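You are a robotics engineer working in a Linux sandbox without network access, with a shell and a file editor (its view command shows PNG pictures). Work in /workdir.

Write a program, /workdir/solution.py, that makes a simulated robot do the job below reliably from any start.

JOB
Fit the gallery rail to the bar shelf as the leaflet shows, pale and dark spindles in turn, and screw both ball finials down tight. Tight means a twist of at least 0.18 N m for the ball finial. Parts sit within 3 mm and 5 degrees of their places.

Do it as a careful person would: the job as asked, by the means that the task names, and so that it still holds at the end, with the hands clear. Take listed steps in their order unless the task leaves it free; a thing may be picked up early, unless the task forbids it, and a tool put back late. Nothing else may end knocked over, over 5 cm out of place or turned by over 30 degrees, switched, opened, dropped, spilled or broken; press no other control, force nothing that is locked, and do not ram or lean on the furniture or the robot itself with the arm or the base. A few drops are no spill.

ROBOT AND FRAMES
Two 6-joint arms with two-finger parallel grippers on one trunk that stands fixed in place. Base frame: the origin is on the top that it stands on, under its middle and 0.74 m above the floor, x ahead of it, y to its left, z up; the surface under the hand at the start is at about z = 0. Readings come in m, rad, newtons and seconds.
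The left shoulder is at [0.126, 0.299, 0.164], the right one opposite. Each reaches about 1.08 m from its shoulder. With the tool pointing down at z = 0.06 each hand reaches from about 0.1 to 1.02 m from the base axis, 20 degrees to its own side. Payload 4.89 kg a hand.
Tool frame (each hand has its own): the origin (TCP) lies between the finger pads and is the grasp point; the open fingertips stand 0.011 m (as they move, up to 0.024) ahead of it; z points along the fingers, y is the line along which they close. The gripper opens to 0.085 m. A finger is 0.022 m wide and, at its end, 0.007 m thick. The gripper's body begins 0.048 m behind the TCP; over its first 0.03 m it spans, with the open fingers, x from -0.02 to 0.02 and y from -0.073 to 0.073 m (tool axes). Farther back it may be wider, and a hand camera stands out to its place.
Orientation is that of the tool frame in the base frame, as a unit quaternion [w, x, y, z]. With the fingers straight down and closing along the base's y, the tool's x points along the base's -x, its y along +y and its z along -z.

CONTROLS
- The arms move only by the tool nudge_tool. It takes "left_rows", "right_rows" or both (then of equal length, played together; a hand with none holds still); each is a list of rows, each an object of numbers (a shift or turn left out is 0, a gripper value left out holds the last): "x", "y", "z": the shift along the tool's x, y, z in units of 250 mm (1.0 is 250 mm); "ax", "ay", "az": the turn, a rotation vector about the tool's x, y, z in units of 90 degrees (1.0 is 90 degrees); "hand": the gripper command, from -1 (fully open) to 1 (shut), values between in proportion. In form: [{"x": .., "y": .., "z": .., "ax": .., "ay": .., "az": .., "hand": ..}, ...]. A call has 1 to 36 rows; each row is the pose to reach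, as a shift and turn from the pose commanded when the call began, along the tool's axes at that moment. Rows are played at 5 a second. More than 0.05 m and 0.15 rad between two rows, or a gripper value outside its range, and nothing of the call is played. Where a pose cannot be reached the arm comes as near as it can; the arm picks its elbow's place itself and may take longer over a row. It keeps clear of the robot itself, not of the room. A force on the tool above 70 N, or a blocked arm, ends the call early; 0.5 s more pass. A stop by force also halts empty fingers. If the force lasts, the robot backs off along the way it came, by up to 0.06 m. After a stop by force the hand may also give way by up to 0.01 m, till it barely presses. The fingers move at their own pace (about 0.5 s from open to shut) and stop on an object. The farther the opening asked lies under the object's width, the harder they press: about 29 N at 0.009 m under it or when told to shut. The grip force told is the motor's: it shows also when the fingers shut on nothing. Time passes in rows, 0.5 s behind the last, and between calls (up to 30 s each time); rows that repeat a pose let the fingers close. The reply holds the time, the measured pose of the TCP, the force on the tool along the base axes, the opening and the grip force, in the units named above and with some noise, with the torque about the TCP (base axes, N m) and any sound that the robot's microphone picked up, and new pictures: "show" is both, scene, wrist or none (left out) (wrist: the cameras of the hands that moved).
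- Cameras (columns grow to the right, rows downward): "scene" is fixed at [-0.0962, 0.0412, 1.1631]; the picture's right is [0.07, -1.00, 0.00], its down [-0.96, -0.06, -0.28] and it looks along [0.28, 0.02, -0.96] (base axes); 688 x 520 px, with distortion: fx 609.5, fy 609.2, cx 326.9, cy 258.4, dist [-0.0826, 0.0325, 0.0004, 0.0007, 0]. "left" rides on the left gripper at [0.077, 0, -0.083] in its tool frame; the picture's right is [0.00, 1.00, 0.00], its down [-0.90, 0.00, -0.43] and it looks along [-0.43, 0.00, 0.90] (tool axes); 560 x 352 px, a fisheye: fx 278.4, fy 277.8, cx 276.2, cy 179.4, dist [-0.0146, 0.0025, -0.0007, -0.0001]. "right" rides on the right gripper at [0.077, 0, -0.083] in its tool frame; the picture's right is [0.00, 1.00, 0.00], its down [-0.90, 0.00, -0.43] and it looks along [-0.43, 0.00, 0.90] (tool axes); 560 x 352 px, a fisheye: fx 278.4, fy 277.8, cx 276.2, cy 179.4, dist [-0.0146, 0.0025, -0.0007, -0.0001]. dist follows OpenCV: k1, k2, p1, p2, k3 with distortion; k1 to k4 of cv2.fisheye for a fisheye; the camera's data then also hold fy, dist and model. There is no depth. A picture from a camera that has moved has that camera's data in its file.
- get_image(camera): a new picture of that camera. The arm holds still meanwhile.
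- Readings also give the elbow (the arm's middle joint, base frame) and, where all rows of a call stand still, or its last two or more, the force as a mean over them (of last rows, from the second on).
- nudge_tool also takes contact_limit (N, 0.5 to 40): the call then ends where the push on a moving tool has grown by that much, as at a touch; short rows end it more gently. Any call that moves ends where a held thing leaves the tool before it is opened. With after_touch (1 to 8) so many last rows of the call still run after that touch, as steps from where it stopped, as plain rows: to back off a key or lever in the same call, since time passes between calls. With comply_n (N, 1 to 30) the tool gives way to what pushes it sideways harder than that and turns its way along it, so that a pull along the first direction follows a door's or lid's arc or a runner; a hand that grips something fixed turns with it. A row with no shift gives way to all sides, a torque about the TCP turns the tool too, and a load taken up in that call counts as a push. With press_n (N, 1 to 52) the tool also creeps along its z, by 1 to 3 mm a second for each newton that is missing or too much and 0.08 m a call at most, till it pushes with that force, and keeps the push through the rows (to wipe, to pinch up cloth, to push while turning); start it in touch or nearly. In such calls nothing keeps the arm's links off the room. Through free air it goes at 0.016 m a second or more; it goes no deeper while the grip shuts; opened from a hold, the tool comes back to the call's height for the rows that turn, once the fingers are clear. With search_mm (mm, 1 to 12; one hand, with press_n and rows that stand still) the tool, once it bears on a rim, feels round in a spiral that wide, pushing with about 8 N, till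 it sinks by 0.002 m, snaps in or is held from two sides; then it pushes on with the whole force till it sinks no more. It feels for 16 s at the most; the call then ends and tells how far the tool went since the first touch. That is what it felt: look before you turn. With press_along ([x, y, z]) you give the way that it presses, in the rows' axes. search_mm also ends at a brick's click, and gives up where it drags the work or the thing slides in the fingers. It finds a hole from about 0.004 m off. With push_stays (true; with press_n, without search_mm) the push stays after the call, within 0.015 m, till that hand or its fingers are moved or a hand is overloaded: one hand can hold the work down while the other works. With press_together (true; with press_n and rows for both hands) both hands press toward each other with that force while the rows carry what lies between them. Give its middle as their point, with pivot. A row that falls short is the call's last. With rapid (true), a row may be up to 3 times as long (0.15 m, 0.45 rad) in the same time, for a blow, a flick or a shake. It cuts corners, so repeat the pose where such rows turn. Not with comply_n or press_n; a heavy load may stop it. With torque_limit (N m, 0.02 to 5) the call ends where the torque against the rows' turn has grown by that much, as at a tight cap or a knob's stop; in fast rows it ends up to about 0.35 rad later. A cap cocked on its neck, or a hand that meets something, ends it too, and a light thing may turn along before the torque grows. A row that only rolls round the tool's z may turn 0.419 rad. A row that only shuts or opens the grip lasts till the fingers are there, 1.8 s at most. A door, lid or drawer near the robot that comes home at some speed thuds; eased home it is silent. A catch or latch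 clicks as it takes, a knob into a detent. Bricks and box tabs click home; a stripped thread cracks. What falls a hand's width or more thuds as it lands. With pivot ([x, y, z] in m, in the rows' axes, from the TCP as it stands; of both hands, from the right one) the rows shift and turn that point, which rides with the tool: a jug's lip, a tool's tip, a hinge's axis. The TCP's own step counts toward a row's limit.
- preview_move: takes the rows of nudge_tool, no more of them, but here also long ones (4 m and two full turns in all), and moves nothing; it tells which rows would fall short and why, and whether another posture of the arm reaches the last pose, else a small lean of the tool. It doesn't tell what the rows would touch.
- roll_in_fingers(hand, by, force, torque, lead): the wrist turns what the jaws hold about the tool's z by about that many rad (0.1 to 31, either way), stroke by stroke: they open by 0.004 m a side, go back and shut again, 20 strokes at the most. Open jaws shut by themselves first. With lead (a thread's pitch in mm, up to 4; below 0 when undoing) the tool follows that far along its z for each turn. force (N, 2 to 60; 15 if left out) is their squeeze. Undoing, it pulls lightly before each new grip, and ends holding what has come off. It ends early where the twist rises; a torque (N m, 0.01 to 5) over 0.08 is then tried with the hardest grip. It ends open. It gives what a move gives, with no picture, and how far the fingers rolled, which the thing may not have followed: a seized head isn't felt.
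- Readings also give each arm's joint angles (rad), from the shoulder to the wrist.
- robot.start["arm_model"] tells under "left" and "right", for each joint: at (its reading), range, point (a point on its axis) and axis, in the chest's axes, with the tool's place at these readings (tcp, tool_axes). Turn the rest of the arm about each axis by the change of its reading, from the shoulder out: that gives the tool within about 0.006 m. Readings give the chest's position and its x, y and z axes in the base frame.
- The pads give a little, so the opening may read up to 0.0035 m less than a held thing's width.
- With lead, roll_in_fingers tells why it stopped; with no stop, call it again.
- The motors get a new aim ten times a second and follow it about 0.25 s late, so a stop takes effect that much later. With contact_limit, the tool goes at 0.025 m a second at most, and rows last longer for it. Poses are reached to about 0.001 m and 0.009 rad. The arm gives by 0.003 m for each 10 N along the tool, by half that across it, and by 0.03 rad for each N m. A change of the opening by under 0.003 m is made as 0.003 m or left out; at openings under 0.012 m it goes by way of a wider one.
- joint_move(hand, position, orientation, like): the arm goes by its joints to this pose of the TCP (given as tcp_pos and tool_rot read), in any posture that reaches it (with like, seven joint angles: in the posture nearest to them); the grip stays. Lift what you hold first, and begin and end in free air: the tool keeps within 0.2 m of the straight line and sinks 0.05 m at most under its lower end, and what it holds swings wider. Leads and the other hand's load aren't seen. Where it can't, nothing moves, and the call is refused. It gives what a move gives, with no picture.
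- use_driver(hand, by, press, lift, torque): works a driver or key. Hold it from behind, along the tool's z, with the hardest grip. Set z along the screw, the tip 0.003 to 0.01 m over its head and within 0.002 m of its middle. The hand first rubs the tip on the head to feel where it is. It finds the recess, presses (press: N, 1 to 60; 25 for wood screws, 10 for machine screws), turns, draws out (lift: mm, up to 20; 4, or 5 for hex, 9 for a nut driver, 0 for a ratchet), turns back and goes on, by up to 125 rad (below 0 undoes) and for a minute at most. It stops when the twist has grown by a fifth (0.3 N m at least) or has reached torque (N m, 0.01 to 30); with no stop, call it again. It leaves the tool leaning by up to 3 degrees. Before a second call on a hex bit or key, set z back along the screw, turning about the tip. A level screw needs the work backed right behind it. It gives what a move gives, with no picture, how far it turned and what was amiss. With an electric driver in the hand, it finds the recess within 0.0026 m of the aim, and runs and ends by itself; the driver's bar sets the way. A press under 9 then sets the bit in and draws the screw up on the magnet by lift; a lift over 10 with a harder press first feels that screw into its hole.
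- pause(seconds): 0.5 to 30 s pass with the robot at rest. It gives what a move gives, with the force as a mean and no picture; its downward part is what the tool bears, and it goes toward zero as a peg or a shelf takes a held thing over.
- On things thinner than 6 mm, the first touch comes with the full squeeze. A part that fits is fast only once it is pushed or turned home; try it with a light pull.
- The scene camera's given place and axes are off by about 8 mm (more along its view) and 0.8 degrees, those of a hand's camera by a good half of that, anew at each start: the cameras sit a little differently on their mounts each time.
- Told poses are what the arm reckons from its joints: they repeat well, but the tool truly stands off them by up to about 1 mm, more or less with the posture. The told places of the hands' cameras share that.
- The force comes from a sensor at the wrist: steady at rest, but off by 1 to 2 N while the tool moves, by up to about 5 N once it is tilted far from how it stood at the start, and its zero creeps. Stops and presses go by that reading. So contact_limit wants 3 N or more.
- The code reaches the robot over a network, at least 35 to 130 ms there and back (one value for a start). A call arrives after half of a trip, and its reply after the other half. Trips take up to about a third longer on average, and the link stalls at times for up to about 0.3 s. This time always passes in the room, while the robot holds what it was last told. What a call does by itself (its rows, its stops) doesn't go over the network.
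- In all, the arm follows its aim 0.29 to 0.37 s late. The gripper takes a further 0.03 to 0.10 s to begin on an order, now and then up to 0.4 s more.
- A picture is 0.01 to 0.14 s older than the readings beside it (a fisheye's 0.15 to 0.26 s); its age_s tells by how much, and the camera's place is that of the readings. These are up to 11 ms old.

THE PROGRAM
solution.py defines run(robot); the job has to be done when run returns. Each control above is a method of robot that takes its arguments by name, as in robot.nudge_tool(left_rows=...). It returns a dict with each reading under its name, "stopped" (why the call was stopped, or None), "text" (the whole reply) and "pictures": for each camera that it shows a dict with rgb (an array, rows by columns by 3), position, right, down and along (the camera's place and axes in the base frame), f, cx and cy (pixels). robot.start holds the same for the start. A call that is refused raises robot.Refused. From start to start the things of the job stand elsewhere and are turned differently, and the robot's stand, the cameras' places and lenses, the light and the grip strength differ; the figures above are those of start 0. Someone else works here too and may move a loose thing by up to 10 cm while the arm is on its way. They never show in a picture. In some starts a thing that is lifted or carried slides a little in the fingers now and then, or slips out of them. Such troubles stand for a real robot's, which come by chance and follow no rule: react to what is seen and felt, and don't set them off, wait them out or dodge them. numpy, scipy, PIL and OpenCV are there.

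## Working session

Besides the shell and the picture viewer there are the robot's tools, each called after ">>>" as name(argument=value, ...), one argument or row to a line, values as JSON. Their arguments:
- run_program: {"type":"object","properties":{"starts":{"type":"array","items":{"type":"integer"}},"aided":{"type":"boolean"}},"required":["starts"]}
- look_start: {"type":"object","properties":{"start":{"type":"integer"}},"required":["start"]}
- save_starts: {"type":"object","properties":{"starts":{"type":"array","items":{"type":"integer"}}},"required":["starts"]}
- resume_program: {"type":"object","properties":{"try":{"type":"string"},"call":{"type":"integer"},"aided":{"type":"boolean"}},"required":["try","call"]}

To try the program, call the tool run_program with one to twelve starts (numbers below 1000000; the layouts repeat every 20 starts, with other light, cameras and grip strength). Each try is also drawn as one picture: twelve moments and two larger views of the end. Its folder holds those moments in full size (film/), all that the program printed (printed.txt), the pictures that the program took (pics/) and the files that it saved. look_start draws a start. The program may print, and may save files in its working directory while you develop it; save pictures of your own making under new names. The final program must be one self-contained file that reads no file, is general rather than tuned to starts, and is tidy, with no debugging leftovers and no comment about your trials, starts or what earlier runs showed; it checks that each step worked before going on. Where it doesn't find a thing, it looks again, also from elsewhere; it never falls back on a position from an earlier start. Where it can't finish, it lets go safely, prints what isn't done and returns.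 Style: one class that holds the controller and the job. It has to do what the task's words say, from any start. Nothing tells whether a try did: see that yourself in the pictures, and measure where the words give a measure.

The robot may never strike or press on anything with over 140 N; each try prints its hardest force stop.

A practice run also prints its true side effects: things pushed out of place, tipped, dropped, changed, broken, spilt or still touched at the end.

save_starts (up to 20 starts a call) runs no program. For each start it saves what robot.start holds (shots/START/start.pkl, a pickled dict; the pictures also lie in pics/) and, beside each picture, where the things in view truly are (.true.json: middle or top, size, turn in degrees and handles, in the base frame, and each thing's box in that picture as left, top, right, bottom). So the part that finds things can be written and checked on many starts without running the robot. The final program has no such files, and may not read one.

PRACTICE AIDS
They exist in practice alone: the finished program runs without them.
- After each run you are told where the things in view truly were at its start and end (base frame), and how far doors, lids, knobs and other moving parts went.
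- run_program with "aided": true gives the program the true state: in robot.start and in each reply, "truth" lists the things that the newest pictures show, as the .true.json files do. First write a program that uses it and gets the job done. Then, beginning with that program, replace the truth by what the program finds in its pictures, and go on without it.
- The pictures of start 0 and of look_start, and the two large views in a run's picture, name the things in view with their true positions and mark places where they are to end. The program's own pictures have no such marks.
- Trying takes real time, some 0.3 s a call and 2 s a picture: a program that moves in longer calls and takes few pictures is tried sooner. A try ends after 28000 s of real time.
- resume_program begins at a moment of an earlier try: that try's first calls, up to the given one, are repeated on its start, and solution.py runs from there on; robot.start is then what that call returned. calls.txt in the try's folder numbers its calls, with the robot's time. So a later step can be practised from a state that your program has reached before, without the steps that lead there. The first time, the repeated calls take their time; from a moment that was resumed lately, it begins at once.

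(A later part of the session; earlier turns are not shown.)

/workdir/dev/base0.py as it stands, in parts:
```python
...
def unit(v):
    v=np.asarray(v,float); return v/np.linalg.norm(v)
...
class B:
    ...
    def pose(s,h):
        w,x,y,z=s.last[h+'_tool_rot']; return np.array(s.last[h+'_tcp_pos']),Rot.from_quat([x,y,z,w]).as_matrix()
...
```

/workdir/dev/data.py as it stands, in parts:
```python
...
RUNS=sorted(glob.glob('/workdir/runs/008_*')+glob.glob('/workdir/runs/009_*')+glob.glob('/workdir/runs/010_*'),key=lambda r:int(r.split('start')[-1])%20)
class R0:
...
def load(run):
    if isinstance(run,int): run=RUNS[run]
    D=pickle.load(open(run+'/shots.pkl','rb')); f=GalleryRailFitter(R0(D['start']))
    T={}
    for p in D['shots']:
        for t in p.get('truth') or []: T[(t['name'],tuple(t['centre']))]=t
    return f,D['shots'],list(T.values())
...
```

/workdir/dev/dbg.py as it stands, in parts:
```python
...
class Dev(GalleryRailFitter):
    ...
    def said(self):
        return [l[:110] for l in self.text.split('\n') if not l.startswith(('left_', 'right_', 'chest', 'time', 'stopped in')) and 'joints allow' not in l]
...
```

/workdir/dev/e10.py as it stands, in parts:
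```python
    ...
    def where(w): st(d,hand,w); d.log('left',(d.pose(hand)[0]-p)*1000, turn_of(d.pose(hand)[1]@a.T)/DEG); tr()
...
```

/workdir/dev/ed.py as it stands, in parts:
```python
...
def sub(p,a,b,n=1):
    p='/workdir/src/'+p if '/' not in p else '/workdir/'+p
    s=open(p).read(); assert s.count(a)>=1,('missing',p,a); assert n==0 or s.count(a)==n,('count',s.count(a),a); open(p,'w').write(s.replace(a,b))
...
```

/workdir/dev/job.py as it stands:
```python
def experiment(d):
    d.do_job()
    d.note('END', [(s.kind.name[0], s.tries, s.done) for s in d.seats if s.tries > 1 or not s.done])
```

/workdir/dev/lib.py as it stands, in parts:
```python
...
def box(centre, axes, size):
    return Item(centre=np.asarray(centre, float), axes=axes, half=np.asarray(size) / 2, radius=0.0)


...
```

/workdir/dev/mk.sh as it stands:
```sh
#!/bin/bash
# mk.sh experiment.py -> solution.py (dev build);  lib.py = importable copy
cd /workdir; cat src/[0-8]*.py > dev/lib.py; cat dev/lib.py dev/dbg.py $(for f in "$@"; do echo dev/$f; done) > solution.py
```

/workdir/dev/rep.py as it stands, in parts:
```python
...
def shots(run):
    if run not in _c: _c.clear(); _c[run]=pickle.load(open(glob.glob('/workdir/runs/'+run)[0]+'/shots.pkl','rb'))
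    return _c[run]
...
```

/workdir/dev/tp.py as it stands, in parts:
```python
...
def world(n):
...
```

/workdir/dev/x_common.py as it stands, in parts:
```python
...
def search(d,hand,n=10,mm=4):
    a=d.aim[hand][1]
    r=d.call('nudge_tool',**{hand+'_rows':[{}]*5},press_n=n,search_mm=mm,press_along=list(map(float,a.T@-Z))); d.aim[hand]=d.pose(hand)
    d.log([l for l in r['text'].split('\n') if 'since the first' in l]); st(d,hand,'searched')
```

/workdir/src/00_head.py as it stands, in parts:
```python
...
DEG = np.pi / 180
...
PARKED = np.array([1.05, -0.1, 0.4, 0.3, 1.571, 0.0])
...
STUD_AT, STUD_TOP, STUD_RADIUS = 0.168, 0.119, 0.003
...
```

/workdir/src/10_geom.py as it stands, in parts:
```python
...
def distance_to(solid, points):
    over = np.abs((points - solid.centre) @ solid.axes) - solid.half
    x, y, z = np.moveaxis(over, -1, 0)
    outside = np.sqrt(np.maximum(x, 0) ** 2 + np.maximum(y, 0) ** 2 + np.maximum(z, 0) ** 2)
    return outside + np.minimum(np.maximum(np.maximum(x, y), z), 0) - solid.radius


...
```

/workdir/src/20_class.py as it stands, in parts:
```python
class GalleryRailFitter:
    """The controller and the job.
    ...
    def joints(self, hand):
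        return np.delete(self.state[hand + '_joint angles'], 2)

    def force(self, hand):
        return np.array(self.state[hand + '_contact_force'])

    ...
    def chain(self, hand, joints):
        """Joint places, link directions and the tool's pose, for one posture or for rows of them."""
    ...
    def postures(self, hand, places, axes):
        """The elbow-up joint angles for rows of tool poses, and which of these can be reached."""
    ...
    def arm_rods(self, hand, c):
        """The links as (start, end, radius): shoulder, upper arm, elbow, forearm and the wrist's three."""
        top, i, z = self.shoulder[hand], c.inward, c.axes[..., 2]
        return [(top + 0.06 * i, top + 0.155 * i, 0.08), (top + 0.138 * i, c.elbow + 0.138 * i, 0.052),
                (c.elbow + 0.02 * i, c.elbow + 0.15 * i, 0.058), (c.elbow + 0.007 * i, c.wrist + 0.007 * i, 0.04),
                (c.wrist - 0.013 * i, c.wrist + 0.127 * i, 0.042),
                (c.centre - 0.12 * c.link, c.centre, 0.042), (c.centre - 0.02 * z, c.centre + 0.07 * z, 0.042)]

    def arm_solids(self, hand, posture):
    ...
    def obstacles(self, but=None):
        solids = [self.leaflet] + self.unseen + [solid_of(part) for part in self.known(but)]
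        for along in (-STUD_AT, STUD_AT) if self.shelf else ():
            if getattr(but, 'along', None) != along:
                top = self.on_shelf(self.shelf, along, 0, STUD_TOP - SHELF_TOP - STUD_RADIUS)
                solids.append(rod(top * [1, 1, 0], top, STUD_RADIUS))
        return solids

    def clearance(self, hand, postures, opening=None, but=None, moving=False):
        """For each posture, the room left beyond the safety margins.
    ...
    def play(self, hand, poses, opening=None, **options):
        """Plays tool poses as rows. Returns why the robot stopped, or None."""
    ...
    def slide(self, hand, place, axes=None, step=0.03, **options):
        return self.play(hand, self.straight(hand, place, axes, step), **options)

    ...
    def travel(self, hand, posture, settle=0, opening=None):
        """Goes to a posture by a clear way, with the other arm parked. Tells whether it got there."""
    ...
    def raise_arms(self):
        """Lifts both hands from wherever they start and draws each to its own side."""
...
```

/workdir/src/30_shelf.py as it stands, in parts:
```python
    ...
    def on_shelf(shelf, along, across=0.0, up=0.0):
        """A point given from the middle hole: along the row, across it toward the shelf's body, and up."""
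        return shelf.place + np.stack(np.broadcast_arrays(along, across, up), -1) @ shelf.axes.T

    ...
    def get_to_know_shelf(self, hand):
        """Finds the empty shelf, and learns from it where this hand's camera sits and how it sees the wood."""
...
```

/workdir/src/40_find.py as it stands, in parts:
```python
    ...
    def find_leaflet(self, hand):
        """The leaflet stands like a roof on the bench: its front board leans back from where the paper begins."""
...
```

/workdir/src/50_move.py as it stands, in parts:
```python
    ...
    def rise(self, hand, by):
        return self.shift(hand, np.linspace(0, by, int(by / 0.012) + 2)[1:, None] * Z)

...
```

View /workdir/v/a.png

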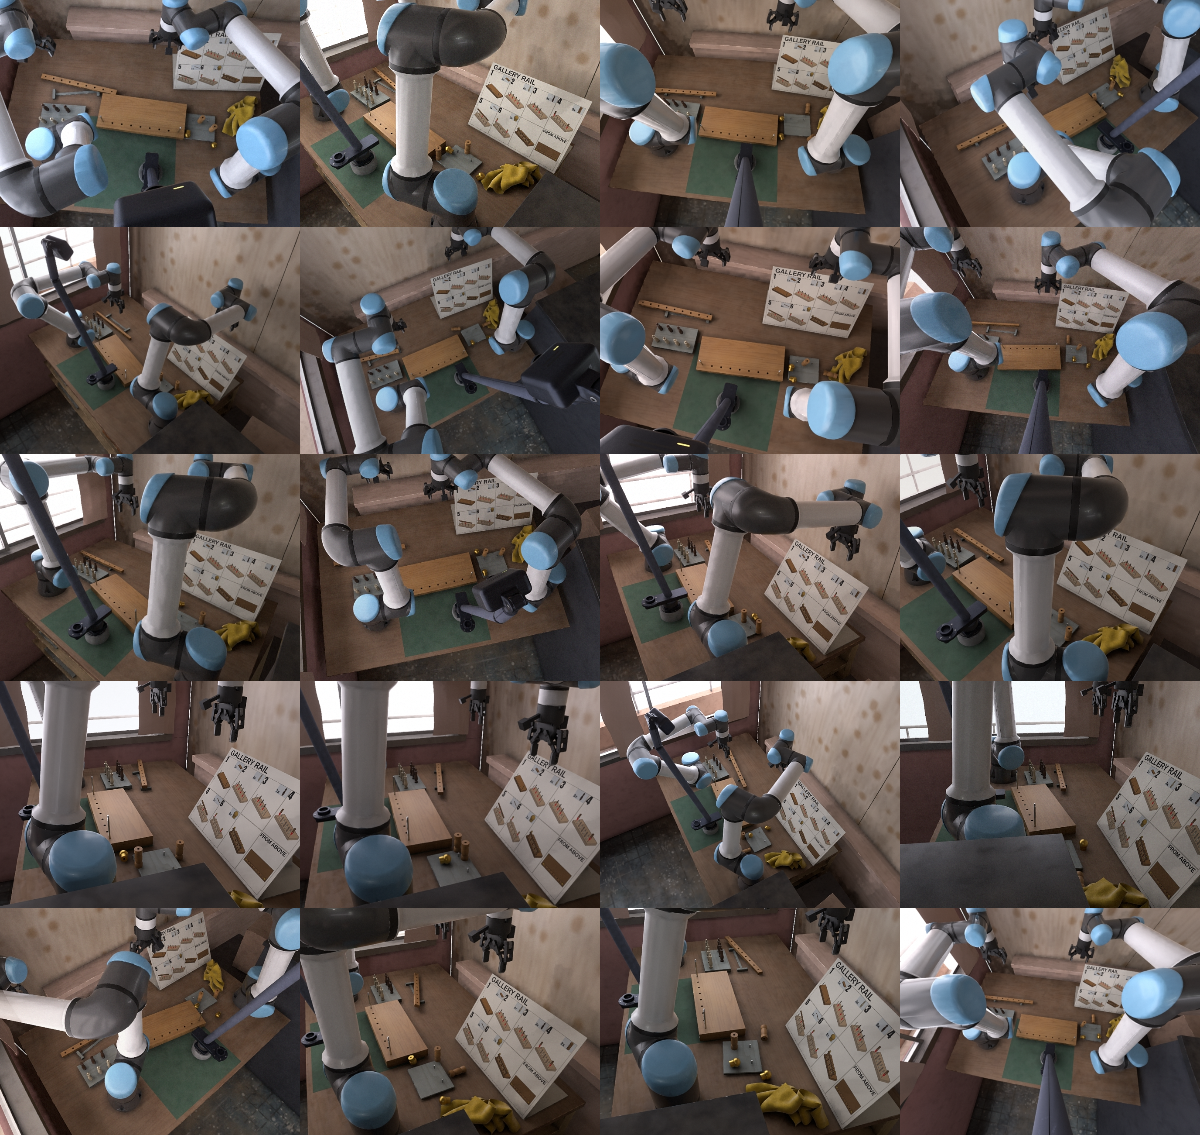

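```bash
cd /workdir && python -c "
import json,glob,collections
c=collections.Counter()
for f in glob.glob('shots/*/pics/*.true.json'):
    d=json.load(open(f))
    d=d if isinstance(d,list) else d.get('things',d)
    for t in d: c[t['name']]+=1
print(c)
print(open('shots/16/pics/000_scene.json').read())
d=json.load(open('shots/16/pics/000_scene.true.json'))
d=d if isinstance(d,list) else d.get('things',d)
for t in d:
    if 'spindle' not in t['name'] or 'block' in t['name']: print(t)
"
cd dev; python - <<'E'
from data import *
f,S,T=load(16)
print([(p['tag'],p['hand']) for p in S])
q=np.array([101.9,-14.2,126,84.7,125.2,-.3])*DEG
c=f.chain('right',q)
for r in f.arm_rods('right',c): print(r)
E
```

```text
Counter({'pale spindle': 240, 'dark spindle': 180, 'end post': 120, 'ball finial': 120, 'bar shelf': 60, 'hand rail': 60, 'rail rest': 60, 'gallery rail leaflet': 57, 'spindle block': 42, 'net curtain': 12, 'peg board': 3})
{"position": [-0.2063, 0.519, 1.0435], "right": [-0.6208, -0.7839, 0.0], "down": [-0.6614, 0.5238, -0.5369], "along": [0.4209, -0.3333, -0.8436], "f": 533.3, "cx": 326.9, "cy": 258.4, "fy": 533.0, "dist": [-0.0826, 0.0325, 0.0004, 0.0007, 0], "model": "radial", "age_s": 0.048}
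{'name': 'bar shelf', 'centre': [0.212, 0.057, 0.06], 'size': [0.39, 0.16, 0.119], 'yaw': -104.0, 'tilt': 0, 'foot_top_z': [0.0, 0.119], 'box': [326, 211, 472, 324]}
{'name': 'end post', 'centre': [0.221, -0.207, 0.039], 'size': [0.023, 0.022, 0.06], 'yaw': -173.0, 'tilt': 0, 'foot_top_z': [0.009, 0.069], 'box': [452, 191, 467, 215]}
{'name': 'end post', 'centre': [0.185, -0.299, 0.03], 'size': [0.023, 0.022, 0.06], 'yaw': -111.0, 'tilt': 0, 'foot_top_z': [0.0, 0.06], 'box': [489, 184, 504, 208]}
{'name': 'hand rail', 'centre': [0.379, 0.363, 0.017], 'size': [0.38, 0.024, 0.014], 'yaw': 84.0, 'tilt': 3, 'foot_top_z': [0.0, 0.033], 'box': [138, 300, 221, 344]}
{'name': 'ball finial', 'centre': [0.197, -0.157, 0.022], 'size': [0.028, 0.028, 0.034], 'yaw': -27.0, 'tilt': 81, 'foot_top_z': [0.003, 0.041], 'box': [444, 217, 458, 231]}
{'name': 'ball finial', 'centre': [0.088, -0.212, 0.013], 'size': [0.028, 0.028, 0.034], 'yaw': -23.0, 'tilt': 81, 'foot_top_z': [-0.006, 0.032], 'box': [493, 237, 507, 251]}
{'name': 'net curtain', 'centre': [0.541, 0.679, 0.67], 'corners': [[0.423, 0.696, 0.17], [0.432, 0.681, 0.979], [0.663, 0.681, 1.163], [0.663, 0.681, 1.163]], 'top_z': 1.173, 'own_corners': [[0.423, 0.696, 0.17], [0.641, 0.685, 0.164], [0.663, 0.681, 1.163], [0.44, 0.678, 1.17]], 'lies_open': 0.01, 'box': [-40, 246, 39, 337]}
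{'name': 'rail rest', 'centre': [0.356, 0.374, 0.007], 'size': [0.224, 0.05, 0.014], 'yaw': -84.0, 'tilt': 0, 'foot_top_z': [0.0, 0.014], 'box': [174, 297, 240, 349]}
[('over', 'left'), ('cal', 'left'), ('cal', 'left'), ('cal', 'left'), ('cal', 'left'), ('parts', 'left'), ('parts', 'left'), ('parts', 'left'), ('over', 'right'), ('cal', 'right'), ('cal', 'right'), ('cal', 'right'), ('cal', 'right'), ('spin', 'right'), ('spin', 'right'), ('rail', 'right'), ('rail', 'right')]
(array([ 0.0013, -0.4325,  0.1639]), array([-0.0917, -0.4521,  0.1639]), 0.08)
(array([-0.075 , -0.4486,  0.1639]), array([-0.0535, -0.5506,  0.5759]), 0.052)
(array([ 0.0619, -0.5262,  0.5759]), array([-0.0653, -0.553 ,  0.5759]), 0.058)
(array([ 0.0746, -0.5236,  0.5759]), array([-0.0004, -0.1674,  0.4303]), 0.04)
(array([ 0.0192, -0.1633,  0.4303]), array([-0.1178, -0.1922,  0.4303]), 0.042)
(array([-0.121 , -0.211 ,  0.4394]), array([-0.143 , -0.1065,  0.3848]), 0.042)
(array([-0.1558, -0.1016,  0.3993]), array([-0.0982, -0.1237,  0.3339]), 0.042)
```

```bash
cd /workdir/dev; python - <<'E'
from tp import *
f=world(7)
print(f.shoulder, f.shelf.place, f.shelf.axes[:,0])
for s in f.seats[:7]: s.filled=True
for q in ([62.6,33.9,118.8,185.6,113.4,56],):
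    q=np.array(q)*DEG
    c=f.chain('left',q); print(c.place)
    for r in f.arm_rods('left',c):
        P=np.linspace(r[0],r[1],40)
        S=f.obstacles()+f.mast
        d=[(distance_to(s,P)-r[2]).min() for s in S]; i=np.argmin(d)
        print(r, round(d[i],4), S[i].centre)
f=world(5)
print(f.shoulder, f.shelf.place, f.shelf.axes[:,0])
for s in f.idle['left']: print(s.centre,s.half,s.radius)
E
grep -n "shelf" ../runs/034_start507/log.txt | sed -n '14,26p'; sed -n 150,157p ../runs/034_start507/log.txt | cut -c1-200
```

```text
{'left': array([0.0599, 0.4199, 0.1641]), 'right': array([ 0.0599, -0.4201,  0.1641])} [0.2189 0.0992 0.0336] [-0.0871  0.9962  0.    ]
[ 0.3122 -0.1493  0.0364]
(array([0.0066, 0.3923, 0.1641]), array([-0.0777,  0.3486,  0.1641]), 0.08) 0.1015 [0.1641 0.0944 0.0166]
(array([-0.0626,  0.3564,  0.1641]), array([0.0465, 0.1459, 0.5169]), 0.052) 0.1153 [-0.075  0.     0.45 ]
(array([0.1512, 0.2002, 0.5169]), array([0.0358, 0.1404, 0.5169]), 0.058) 0.0983 [-0.075  0.     0.45 ]
(array([0.1628, 0.2062, 0.5169]), array([0.2455, 0.0466, 0.1685]), 0.04) 0.0239 [0.2225 0.0573 0.0651]
(array([0.2633, 0.0558, 0.1685]), array([ 0.139 , -0.0086,  0.1685]), 0.042) 0.0198 [0.2262 0.0155 0.0651]
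(array([0.125 , 0.0031, 0.1577]), array([ 0.1714, -0.0864,  0.2228]), 0.042) 0.0377 [0.   0.   0.08]
(array([ 0.1598, -0.0812,  0.2382]), array([ 0.2121, -0.1046,  0.1689]), 0.042) 0.023 [ 0.2335 -0.0682  0.0578]
{'left': array([0.06  , 0.4199, 0.1642]), 'right': array([ 0.06  , -0.4201,  0.1642])} [0.1323 0.0981 0.0334] [-0.0406 -0.9992  0.    ]
[-0.0332  0.3664  0.1642] [0.     0.     0.0475] 0.08
[-0.0703  0.3696  0.3756] [0.     0.     0.2125] 0.052
[-0.0348  0.4144  0.5871] [0.    0.    0.065] 0.058
[0.0616 0.403  0.7743] [0.    0.    0.196] 0.04
[0.0471 0.3279 0.9616] [0.   0.   0.07] 0.042
[0.0002 0.2548 0.9616] [0.   0.   0.06] 0.042
[0.0301 0.2028 0.9366] [0.    0.    0.045] 0.042
[0.0301 0.2028 0.8606] [0.    0.    0.101] 0.075
[0.0089 0.2397 0.8881] [0.     0.     0.0849] 0.035
129:[240 668 #60] shelf 0.86 [-0.6  0.6  0. ] 0.37
146:[265 727 #68] shelf 0.98 [-0.3  0.8 -0.5] -0.4
183:[348 929 #97] shelf 0.95 [ 0.5 -0.4  0. ] -0.07
188:[355 950 #98] shelf 0.95 [-0.5  0.6  0. ] 0.01
210:[400 1078 #113] shelf 0.98 [ 1.3 -0.5  0.5] 0.42
214:[407 1096 #114] shelf 0.92 [-0.5 -0.3  0. ] 0.0
235:[445 1178 #126] shelf 1.0 [-0.8 -0.1  0. ] 0.12
239:[453 1194 #127] shelf 0.74 [0.1 0.3 0. ] 0.06
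252:[483 1276 #136] shelf 0.76 [ 0.7  0.9 -0.5] -0.51
256:[492 1305 #137] shelf 0.65 [-0.3 -0.8  0. ] 0.29
259:[494 1309 #138] shelf 0.84 [ 0.7 -0.   0. ] -0.1
265:[504 1492 #139] shelf 0.65 [-1.  -0.2  0. ] 0.03
278:[537 1586 #148] shelf 0.72 [ 1.3 -0.6  0.5] 0.07
[265 727 #68]   seat pale spindle 0.126 0.0 0
[272 747 #71]   closer 0.66
[272 747 #71]   seat dark spindle -0.084 0.55 0
[272 747 #71]   seat dark spindle 0.0 0.49 0
[272 747 #71]   seat dark spindle 0.084 0.02 0
[279 766 #74]   closer 0.54
[279 766 #74]   seat end post -0.168 0.09 0
[285 779 #77]   closer 0.05
```

```bash
cd /workdir/dev; grep " left " ../runs/034_start505/allcalls.txt | awk '$1<356' | tail -3 | cut -c1-200;  sed -n 503,509p ../runs/023_start5/allcalls.txt | cut -c1-230; python - <<'E'
from tp import *
f=world(5)
for q in ([66.1,37.2,65.8,101.5,91.4,83.7],[69.7,13.3,98.5,100.6,92.9,163.6],[ 61.9,69.6,20.3,101.5,86.5,-16.2]):
    c=f.chain('right',np.array(q)*DEG); print(c.place, c.axes[:,0], c.place+.19*unit(c.axes[:,0]*[1,1,0]),c.place-.19*unit(c.axes[:,0]*[1,1,0]))
print(f.chain('left',PARKED).place)
for n in range(20):
    g,S,T=load(n); print(n,g.shoulder['left'],end='; ')
E
```

```text
307 868.5 nudge_tool left 6 {} [427.1 127.3 125.7] [ 2.  -1.8 -1. ] [24. 12. 24.] 0.032 [ 46.4  16.6 124.2 139.3 144.9 -87.9] None ['head pan, tilt: [0.284, 1.147]']
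308 876.7 nudge_tool left 36 {} [423.9  12.5 450.9] [ 1.6 -2.1 -0.5] [32. 16. 13.] 0.032 [ 46.7   8.9  69.5  77.4 119.6 -59.4] None ['head pan, tilt: [0.284, 1.147]']
309 881.0 nudge_tool left 18 {} [ 28.9 200.4 720. ] [-0.2 -0.1 -0.5] [ 3. -3. -3.] 0.032 [61.1 -5.1 22.2 17.1 90.2  1.3] None ['head pan, tilt: [0.284, 1.147]']
503 1070.4 nudge_tool right 31 {} [370.4 468.3  94.1] [ 0.1 -0.1 -0.5] [6. 3. 0.] 0.0415 [ 61.7  67.4  24.9 103.6  86.6 -16.3] None []
504 1070.4 get_image right 0 {} [370.4 468.3  94.1] [ 0.1 -0.1 -0.5] [6. 3. 0.] 0.0415 [ 61.7  67.4  24.9 103.6  86.6 -16.3] None []
505 1073.5 nudge_tool right 11 {'contact_limit': 5} [371.2 474.3  41.8] [ 0.1 -0.4 -0.2] [7. 3. 2.] 0.0415 [ 61.8  70.5  26.3 108.1  86.7 -16.2] None []
506 1074.6 nudge_tool right 1 {} [371.4 474.1  41.7] [ 0.2 -0.9 -0.4] [10.  2.  1.] 0.0241 [ 61.8  70.5  26.4 108.1  86.7 -16.2] None []
507 1076.3 nudge_tool right 5 {} [371.4 474.3  98. ] [ 0.1  0.  -1.5] [ 3.  4. -1.] 0.0241 [ 61.8  69.5  20.1 100.9  86.7 -16.2] None []
508 1083.9 nudge_tool right 34 {} [132.6 101.1 176.2] [-0.9  0.3 -1.5] [ -2. -11.   3.] 0.0244 [ 69.1  13.5  98.2 100.1  93.9 161.7] None ['the left upper arm leant on something, up to 13 N']
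509 1083.9 get_image right 0 {} [132.6 101.1 176.2] [-0.9  0.3 -1.5] [ -2. -11.   3.] 0.0244 [ 69.1  13.5  98.2 100.1  93.9 161.7] None []
[0.2397 0.3015 0.1701] [-0.9532  0.3017 -0.0214] [0.0585 0.3589 0.1701] [0.4208 0.2442 0.1701]
[0.1237 0.1032 0.1757] [ 0.0611  0.9778 -0.2003] [0.1356 0.2928 0.1757] [ 0.1119 -0.0865  0.1757]
[0.37   0.4764 0.0965] [-0.1958 -0.9579 -0.2098] [0.332  0.2903 0.0965] [0.4081 0.6626 0.0965]
[0.0301 0.2028 0.7196]
0 [0.06  0.42  0.164]; 1 [0.06   0.4198 0.1638]; 2 [0.0599 0.4199 0.1639]; 3 [0.0599 0.4202 0.1639]; 4 [0.06   0.4198 0.164 ]; 5 [0.06   0.4199 0.1642]; 6 [0.0601 0.42   0.1641]; 7 [0.0599 0.4199 0.1641]; 8 [0.0601 0.42   0.164 ]; 9 [0.06  0.42  0.164]; 10 [0.06   0.4201 0.1639]; 11 [0.06   0.4201 0.1639]; 12 [0.0601 0.4199 0.1638]; 13 [0.06  0.42  0.164]; 14 [0.0598 0.42   0.164 ]; 15 [0.0601 0.42   0.1639]; 16 [0.06   0.4199 0.1639]; 17 [0.0602 0.42   0.1641]; 18 [0.0601 0.4199 0.164 ]; 19 [0.0599 0.4202 0.1641]; 
```

```bash
cd /workdir
cat > dev/e_probe.py <<'E'
def experiment(d):
    d.raise_arms(); d.get_to_know_shelf('left'); d.find_leaflet('left'); d.unseen=[]
    h='left'; stud=min((d.on_shelf(d.shelf,a) for a in (-STUD_AT,STUD_AT)),key=lambda p:p[1]); print('stud',stud*1000)
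    leant=lambda: [l for l in d.said() if 'leant' in l]
    q=np.array([64,25.6,120.2,177.7,114.2,57.3])*DEG
    print(d.travel(h,q,2,0.04))
    c=d.chain(h,np.array([62.6,33.9,118.8,185.6,113.4,56])*DEG)
    d.slide(h,c.place-0.004*Z,step=0.005,contact_limit=5); print('same pose',d.pose(h)[0]*1000,leant())
    d.rise(h,0.12)
    q=np.array([64,25.6,120.2,205,100,0])*DEG; print(d.travel(h,q,2,0.04))
    axes=d.chain(h,q).axes; place=d.chain(h,q).place
    for a,b in [(-.07,0),(-.05,0),(-.03,0),(0,0),(.022,0),(.05,0),(.09,0),(.13,0),(.022,-.02),(.022,.02),(0,.04),(0,-.04)]:
        def at(z):
            p=place.copy()
            for _ in range(30):
                c=d.chain(h,d.postures(h,p,axes)[0]); p=p+np.append(stud[:2],z)-(c.wrist+a*c.inward+b*np.cross(Z,c.inward))
            return p
        d.slide(h,at(.119+.1),axes,0.015); hit=None
        for r in np.arange(.076,.015,-.003):
            d.play(h,[(at(.119+r),axes)]*2)
            if leant() or np.linalg.norm(d.force(h))>8: hit=r; break
        c=d.chain(h,d.joints(h)); print(a,b,'r %.1f'%((c.wrist[2]-.119)*1000),hit is not None,leant(),d.force(h))
        d.slide(h,at(.119+.1),axes,0.015)
E
dev/mk.sh e_probe.py; cd dev; python - <<'E'
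import json,glob,numpy as np
for n in range(20):
    T=[t for f in glob.glob('/workdir/shots/%d/pics/*.true.json'%n) for t in (lambda d:d if isinstance(d,list) else d['things'])(json.load(open(f)))]
    r=[t for t in T if t['name']=='hand rail'][0]; c=[t for t in T if t['name']=='net curtain']
    print(n,'rail end y %.3f'%(r['centre'][1]+.19*abs(np.sin(np.radians(r['yaw'])))), c and np.array(c[0]['own_corners'])[:2].tolist())
E
```

```text
0 rail end y 0.553 []
1 rail end y 0.607 []
2 rail end y 0.573 [[0.422, 0.64, 0.17], [0.641, 0.635, 0.163]]
3 rail end y 0.580 []
4 rail end y 0.568 []
5 rail end y 0.662 []
6 rail end y 0.554 []
7 rail end y 0.582 [[0.422, 0.69, 0.17], [0.641, 0.685, 0.163]]
8 rail end y 0.595 []
9 rail end y 0.602 []
10 rail end y 0.525 []
11 rail end y 0.572 []
12 rail end y 0.621 []
13 rail end y 0.557 []
14 rail end y 0.550 []
15 rail end y 0.566 [[0.422, 0.64, 0.17], [0.641, 0.635, 0.163]]
16 rail end y 0.552 [[0.423, 0.696, 0.17], [0.641, 0.685, 0.164]]
17 rail end y 0.518 []
18 rail end y 0.593 []
19 rail end y 0.551 []
```

>>> run_program(
  starts=[7],
  aided=true,
)

```text
start 7: the program ran to its end; ended at 261 s after 166 calls; force stops 0; side effects: none; picture: runs/035_start7/film.png
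truly, at the start (base frame, m): bar shelf middle [0.165, 0.094, 0.06], turned 95.0 degrees; pale spindle middle [0.209, 0.503, 0.053], turned -93.0 degrees; dark spindle middle [0.269, 0.5, 0.053], turned -93.0 degrees; pale spindle middle [0.206, 0.453, 0.053], turned -93.0 degrees; dark spindle middle [0.266, 0.45, 0.053], turned -93.0 degrees; pale spindle middle [0.204, 0.403, 0.053], turned -93.0 degrees; dark spindle middle [0.264, 0.4, 0.053], turned -93.0 degrees; pale spindle middle [0.201, 0.353, 0.053], turned -93.0 degrees; end post middle [0.318, -0.155, 0.011], turned -92.0 degrees; end post middle [0.256, -0.219, 0.039], turned 54.0 degrees; hand rail middle [0.394, 0.392, 0.012], turned -88.0 degrees; ball finial middle [0.175, -0.191, 0.022], turned -47.0 degrees; ball finial middle [0.145, -0.284, 0.013], turned 85.0 degrees; gallery rail leaflet middle [0.508, -0.276, 0.133], turned -93.0 degrees; rail rest middle [0.344, 0.322, 0.007], turned -92.0 degrees; net curtain middle [0.541, 0.679, 0.67], its own corners [[0.422, 0.69, 0.17], [0.641, 0.685, 0.163], [0.663, 0.681, 1.163], [0.44, 0.678, 1.17]], 1% lying open
truly, at the end (base frame, m): bar shelf middle [0.166, 0.094, 0.06], turned 95.0 degrees; pale spindle middle [0.209, 0.503, 0.053], turned -93.0 degrees; dark spindle middle [0.269, 0.5, 0.053], turned -93.0 degrees; pale spindle middle [0.206, 0.453, 0.053], turned -93.0 degrees; dark spindle middle [0.266, 0.45, 0.053], turned -93.0 degrees; pale spindle middle [0.204, 0.403, 0.053], turned -93.0 degrees; pale spindle middle [0.201, 0.353, 0.053], turned -93.0 degrees; end post middle [0.318, -0.155, 0.011], turned -92.0 degrees; end post middle [0.256, -0.219, 0.039], turned 54.0 degrees; hand rail middle [0.394, 0.392, 0.012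], turned -88.0 degrees; ball finial middle [0.175, -0.191, 0.022], turned -47.0 degrees; ball finial middle [0.145, -0.284, 0.013], turned 85.0 degrees; yellow duster middle [0.306, -0.41, 0.023], its own corners [[0.299, -0.472, 0.001], [0.39, -0.487, 0.001], [0.306, -0.361, 0.044], [0.216, -0.341, 0.001]], 22% lying open; peg board middle [0.22, -0.21, 0.012], turned -90.0 degrees; gallery rail leaflet middle [0.508, -0.276, 0.133], turned -93.0 degrees
stud [233.8 -67.9  33.8]
True
same pose [ 312.5 -148.8   32.2] []
True
-0.07 0 r 14.2 False [] [-0.7  1.2 -1.2]
-0.05 0 r 20.3 True ['the left forearm leant on something, up to 5 N'] [-0.9  1.5 -1.2]
-0.03 0 r 52.3 True ['the left forearm leant on something, up to 21 N'] [-0.7  1.  -1.2]
0 0 r 66.4 True ['the left forearm leant on something, up to 16 N'] [-0.9  0.9 -0.8]
0.022 0 r 66.2 True ['the left forearm leant on something, up to 13 N'] [-1.2  1.  -0.9]
0.05 0 r 54.1 True ['the left forearm leant on something, up to 7 N'] [-1.   1.4 -1.1]
0.09 0 r 38.6 True ['the left forearm leant on something, up to 44 N'] [-1.3  1.1 -1.1]
0.13 0 r 62.6 True ['the left forearm leant on something, up to 7 N'] [-0.8  1.5 -0.7]
0.022 -0.02 r 60.5 True ['the left forearm leant on something, up to 5 N'] [-0.9  1.  -0.8]
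0.022 0.02 r 64.7 True ['the left forearm leant on something, up to 27 N'] [-1.   1.  -0.6]
0 0.04 r 56.3 True ['the left forearm leant on something, up to 28 N'] [-0.9  1.  -1.2]
0 -0.04 r 47.1 True ['the left forearm leant on something, up to 13 N'] [-1.   1.2 -0.6]
```

```bash
cd /workdir && cp -r src /tmp/src_034 && cp -r src dev/src_034 && cp dev/lib.py dev/lib_old.py && cd dev && cat ed.py && python - <<'E'
from ed import *
F='20_class.py'
sub(F,'''        """The links as (start, end, radius): shoulder, upper arm, elbow, forearm and the wrist's three."""
        top, i, z = self.shoulder[hand], c.inward, c.axes[..., 2]
        return [(top + 0.06 * i, top + 0.155 * i, 0.08), (top + 0.138 * i, c.elbow + 0.138 * i, 0.052),
                (c.elbow + 0.02 * i, c.elbow + 0.15 * i, 0.058), (c.elbow + 0.007 * i, c.wrist + 0.007 * i, 0.04),
                (c.wrist - 0.013 * i, c.wrist + 0.127 * i, 0.042),
                (c.centre - 0.12 * c.link, c.centre, 0.042), (c.centre - 0.02 * z, c.centre + 0.07 * z, 0.042)]
''','''        """The links as (start, end, radius): shoulder, upper arm, elbow, forearm and the wrist's three."""
        top, i, z = self.shoulder[hand], c.inward, c.axes[..., 2]
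        return [(top + 0.06 * i, top + 0.155 * i, 0.08), (top + 0.138 * i, c.elbow + 0.138 * i, 0.078),
                (c.elbow + 0.02 * i, c.elbow + 0.15 * i, 0.066), (c.elbow + 0.012 * i, c.wrist + 0.012 * i, 0.068),
                (c.wrist + 0.05 * i, c.wrist + 0.127 * i, 0.042),
                (c.centre - 0.12 * c.link, c.centre, 0.046), (c.centre - 0.02 * z, c.centre + 0.07 * z, 0.042)]
''')
E
cd .. && dev/mk.sh job.py && cd dev && cat > t15.py <<'E'
# logged postures against own-body / bounds clearance, old and new model
import glob,re,pickle,numpy as np,collections,lib,lib_old
from data import RUNS,R0
st=pickle.load(open(RUNS[0]+'/shots.pkl','rb'))['start']
F=[m.GalleryRailFitter(R0(st)) for m in (lib_old,lib)]
for f in F: f.unseen=[]; f.leaflet=lib.box([5,0,0],np.eye(3),[.1]*3)
rows=[]
for fn in sorted(glob.glob('../runs/0[23][3456]_*/allcalls.txt')):
    if '035' in fn or '033' in fn: continue
    for l in open(fn):
        if 'nudge_tool' not in l: continue
        m=re.search(r'\] ([0-9.]+) \[([^\]]*)\]',l); q=np.array(m.group(2).split(),float)*lib.DEG
        rows.append((fn[8:-13],int(l.split()[0]),l.split()[3],q,float(m.group(1)),"meet the robot" in l))
print(len(rows))
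for hand in ('left','right'):
    R=[r for r in rows if r[2]==hand]; Q=np.array([r[3] for r in R])
    rooms=[f.clearance(hand,Q,0.03) for f in F]
    bad=np.where(((rooms[1]<0)&(rooms[0]>=0))|np.array([r[5] for r in R]))[0]; print(hand,len(R),len(bad),(rooms[0]<0).sum())
    for i in bad[:40]: print(R[i][0],R[i][1],np.round(Q[i]/lib.DEG),np.round(F[0].chain(hand,Q[i]).place*1000),'%.0f %.0f'%(rooms[0][i]*1000,rooms[1][i]*1000),R[i][5])
E
python t15.py
```

```text
import sys
def sub(p,a,b,n=1):
    p='/workdir/src/'+p if '/' not in p else '/workdir/'+p
    s=open(p).read(); assert s.count(a)>=1,('missing',p,a); assert n==0 or s.count(a)==n,('count',s.count(a),a); open(p,'w').write(s.replace(a,b))
def between(p,a,b,new):
    p='/workdir/src/'+p if '/' not in p else '/workdir/'+p
    s=open(p).read(); i=s.index(a); j=s.index(b,i) if b else len(s); open(p,'w').write(s[:i]+new+s[j:])
20327
left 6037 188 6
023_start1 333 [ 47.  41.  77.  71. 124. -29.] [440.  21.  96.] 12 -14 False
023_start1 334 [ 47.  45.  79.  78. 124. -29.] [440.  22.  38.] 12 -14 False
023_start1 335 [ 47.  46.  79.  79. 124. -28.] [440.  22.  28.] 12 -14 False
023_start1 336 [ 47.  46.  79.  79. 124. -28.] [440.  22.  28.] 12 -14 False
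023_start1 337 [ 47.  40.  76.  71. 124. -29.] [440.  21.  98.] 12 -14 False
023_start4 262 [ 91. -16. 143. 116. 123. -88.] [ 52. 165. 119.] 5 -15 False
023_start4 410 [ 43.  24. 100.  98. 116. -41.] [400.  70.  89.] 18 -3 False
023_start4 412 [ 41.  28. 106. 107. 117. -42.] [400.  88.  28.] 13 -4 False
023_start4 413 [ 41.  28. 106. 107. 117. -42.] [400.  88.  29.] 14 -4 False
023_start4 414 [ 41.  22. 103.  98. 117. -42.] [400.  89.  99.] 18 -4 False
023_start5 348 [ 65.  38.  77.  91. 115. -43.] [ 292. -155.   90.] 18 -1 False
023_start5 350 [ 64.  41.  83. 100. 116. -44.] [ 299. -139.   28.] 13 -2 False
023_start5 351 [ 64.  41.  83. 100. 116. -44.] [ 299. -139.   28.] 13 -2 False
023_start5 352 [ 64.  36.  79.  92. 116. -44.] [ 299. -139.   99.] 18 -2 False
023_start5 353 [ 52.  22. 122. 155. 144.  76.] [426.  52. 123.] 13 -5 False
023_start5 354 [ 52.  30. 123. 164. 144.  76.] [427.  51.  65.] 13 -5 False
023_start5 355 [ 52.  32. 123. 166. 144.  76.] [427.  52.  53.] 13 -5 False
023_start5 356 [ 52.  32. 123. 166. 144.  76.] [427.  52.  53.] 13 -5 False
023_start5 357 [ 52.  22. 122. 155. 144.  76.] [426.  52. 123.] 13 -5 False
023_start5 525 [ 73.  22. 113. 153. 106.  40.] [ 175. -175.   92.] 1 -1 False
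023_start6 399 [ 33.   6. 131. 113. 134.  -5.] [355. 265. 100.] 12 -12 False
023_start7 264 [ 72.  50.  55.  85. 113. -10.] [ 243. -277.   85.] 1 -6 False
024_start0 347 [  84.   26.   84.   93.  134. -119.] [ 154. -172.  213.] 7 -2 False
024_start0 348 [  86.   34.   94.  113.  137. -130.] [ 146. -174.   85.] 2 -12 False
024_start11 751 [ 63. -20. 138. 106. 116.  63.] [150. 182. 148.] 5 -8 False
024_start11 871 [ 42.  25. 100.  96. 115. -39.] [404.  71.  90.] 18 -1 False
024_start11 873 [ 41.  28. 105. 106. 116. -40.] [403.  89.  28.] 14 -2 False
024_start11 874 [ 41.  28. 105. 106. 116. -40.] [403.  89.  28.] 14 -2 False
024_start11 875 [ 41.  22. 102.  97. 116. -40.] [402.  90.  98.] 18 -2 False
024_start12 225 [ 76.  46.  63.  98. 112.  -9.] [ 195. -299.   88.] 1 -9 False
024_start15 230 [ 54.  25. 108. 121. 144. 105.] [428.  28. 125.] 13 -5 False
024_start15 231 [ 54.  31. 110. 129. 144. 105.] [428.  27.  65.] 13 -5 False
024_start15 232 [ 54.  32. 110. 130. 144. 105.] [428.  27.  54.] 13 -5 False
024_start15 233 [ 54.  32. 110. 130. 144. 105.] [428.  27.  54.] 13 -5 False
024_start15 234 [ 54.  25. 108. 121. 144. 105.] [428.  27. 124.] 13 -5 False
024_start15 405 [ 50. -23. 128.  83. 100. 157.] [127. 195. 197.] 13 -2 False
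024_start16 260 [ 52. -22. 137. 117. 100.  -8.] [178. 123. 161.] 13 -2 False
024_start16 268 [ 82.  37.  96. 159. 116. -45.] [ 135. -307.   89.] 2 -2 False
024_start16 294 [ 54. -23. 139. 109. 117.  52.] [195. 197. 158.] 6 -8 False
024_start17 320 [ 74.   2. 129. 155. 105. -24.] [131. -77. 160.] 1 -2 False
right 14290 364 19
023_start0 97 [69. 61. 32. 97. 81.  9.] [215. 463. 115.] 2 -6 False
023_start0 104 [ 69.  58.  44. 104.  78. -80.] [192. 440.  81.] 2 -1 False
023_start0 105 [ 69.  58.  44. 104.  78. -80.] [192. 440.  81.] 2 -1 False
023_start0 119 [  68.   55.   52.  121.   65. -113.] [176. 477. 100.] 6 3 True
023_start0 120 [  66.   69.   23.   90.   61. -148.] [183. 488.  93.] 6 -3 False
023_start0 122 [ 67.  71.  22. 102.  62. -18.] [203. 529.  94.] 5 -7 False
023_start0 124 [ 68.  60.  45. 119.  64. -95.] [175. 501.  94.] 4 0 True
023_start0 126 [ 68.  70.  19.  88.  71. 158.] [198. 480.  84.] 3 -13 False
023_start0 137 [ 68.  64.  19.  87.  72. -82.] [196. 480. 166.] 3 -7 False
023_start0 143 [ 68.  65.  31. 100.  65. -82.] [177. 492.  91.] 3 -6 False
023_start0 144 [ 68.  65.  31. 100.  65. -82.] [179. 491.  91.] 4 -5 False
023_start0 145 [ 68.  65.  23.  91.  65. -81.] [178. 491. 150.] 3 -6 False
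023_start0 191 [ 69.  63.  26.  86.  93. 129.] [256. 424. 115.] 1 -10 False
023_start0 224 [ 68.  61.  41. 115.  78. -84.] [221. 490.  84.] 3 -4 False
023_start0 225 [ 68.  61.  41. 115.  78. -84.] [221. 490.  84.] 3 -4 False
023_start0 226 [ 69.  59.  36. 108.  78. -84.] [220. 490. 138.] 3 -1 False
023_start0 328 [ 72.  49.  66. 131. 123. -24.] [312. 370. 117.] 2 -9 False
023_start0 369 [ 68.  63.  25.  85. 114.  98.] [353. 385. 135.] 4 -4 False
023_start0 411 [ 68.  63.  25.  85. 114.  98.] [353. 386. 136.] 4 -4 False
023_start0 453 [ 68.  63.  26.  85. 114.  98.] [351. 386. 134.] 4 -4 False
023_start0 495 [ 68.  64.  24.  84. 114.  99.] [351. 386. 135.] 4 -5 False
023_start0 537 [ 68.  63.  26.  85. 114.  98.] [352. 386. 134.] 4 -3 False
023_start0 579 [ 68.  64.  24.  84. 114.  99.] [354. 386. 137.] 4 -5 False
023_start0 621 [ 68.  64.  25.  85. 114.  98.] [354. 386. 138.] 4 -3 False
023_start0 663 [ 68.  64.  24.  84. 114.  99.] [353. 386. 137.] 4 -4 False
023_start0 705 [ 68.  64.  25.  84. 114.  99.] [353. 386. 138.] 4 -4 False
023_start0 747 [ 68.  64.  25.  84. 114.  99.] [352. 385. 137.] 4 -4 False
023_start0 789 [ 68.  63.  25.  84. 114.  98.] [352. 386. 138.] 4 -4 False
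023_start0 831 [ 68.  63.  25.  85. 114.  98.] [352. 386. 136.] 4 -4 False
023_start0 873 [ 68.  63.  25.  85. 114.  99.] [351. 386. 136.] 4 -4 False
023_start1 126 [ 69.  59.  34.  89.  92. 159.] [239. 407. 116.] 2 -3 False
023_start1 267 [ 40.   0. 139. 134. 121. -44.] [ 315. -192.   79.] 13 -13 False
023_start1 301 [  70.   57.   46.  114.  119. -147.] [346. 408. 117.] 1 -5 False
023_start3 100 [ 69.  57.  44. 104.  78. -81.] [190. 440.  80.] 2 -2 False
023_start3 101 [ 69.  57.  44. 104.  78. -81.] [190. 440.  79.] 2 -2 False
023_start3 125 [ 67.  66.  31. 100.  65. -82.] [191. 489.  78.] 5 -3 False
023_start3 126 [ 67.  66.  31. 100.  65. -82.] [191. 489.  78.] 5 -3 False
023_start3 127 [ 67.  65.  24.  92.  65. -82.] [191. 489. 138.] 5 -2 False
023_start3 143 [67. 66. 20. 77. 95. 67.] [286. 397. 106.] 5 -3 False
023_start3 144 [67. 66. 20. 77. 95. 67.] [286. 397. 107.] 5 -3 False
```

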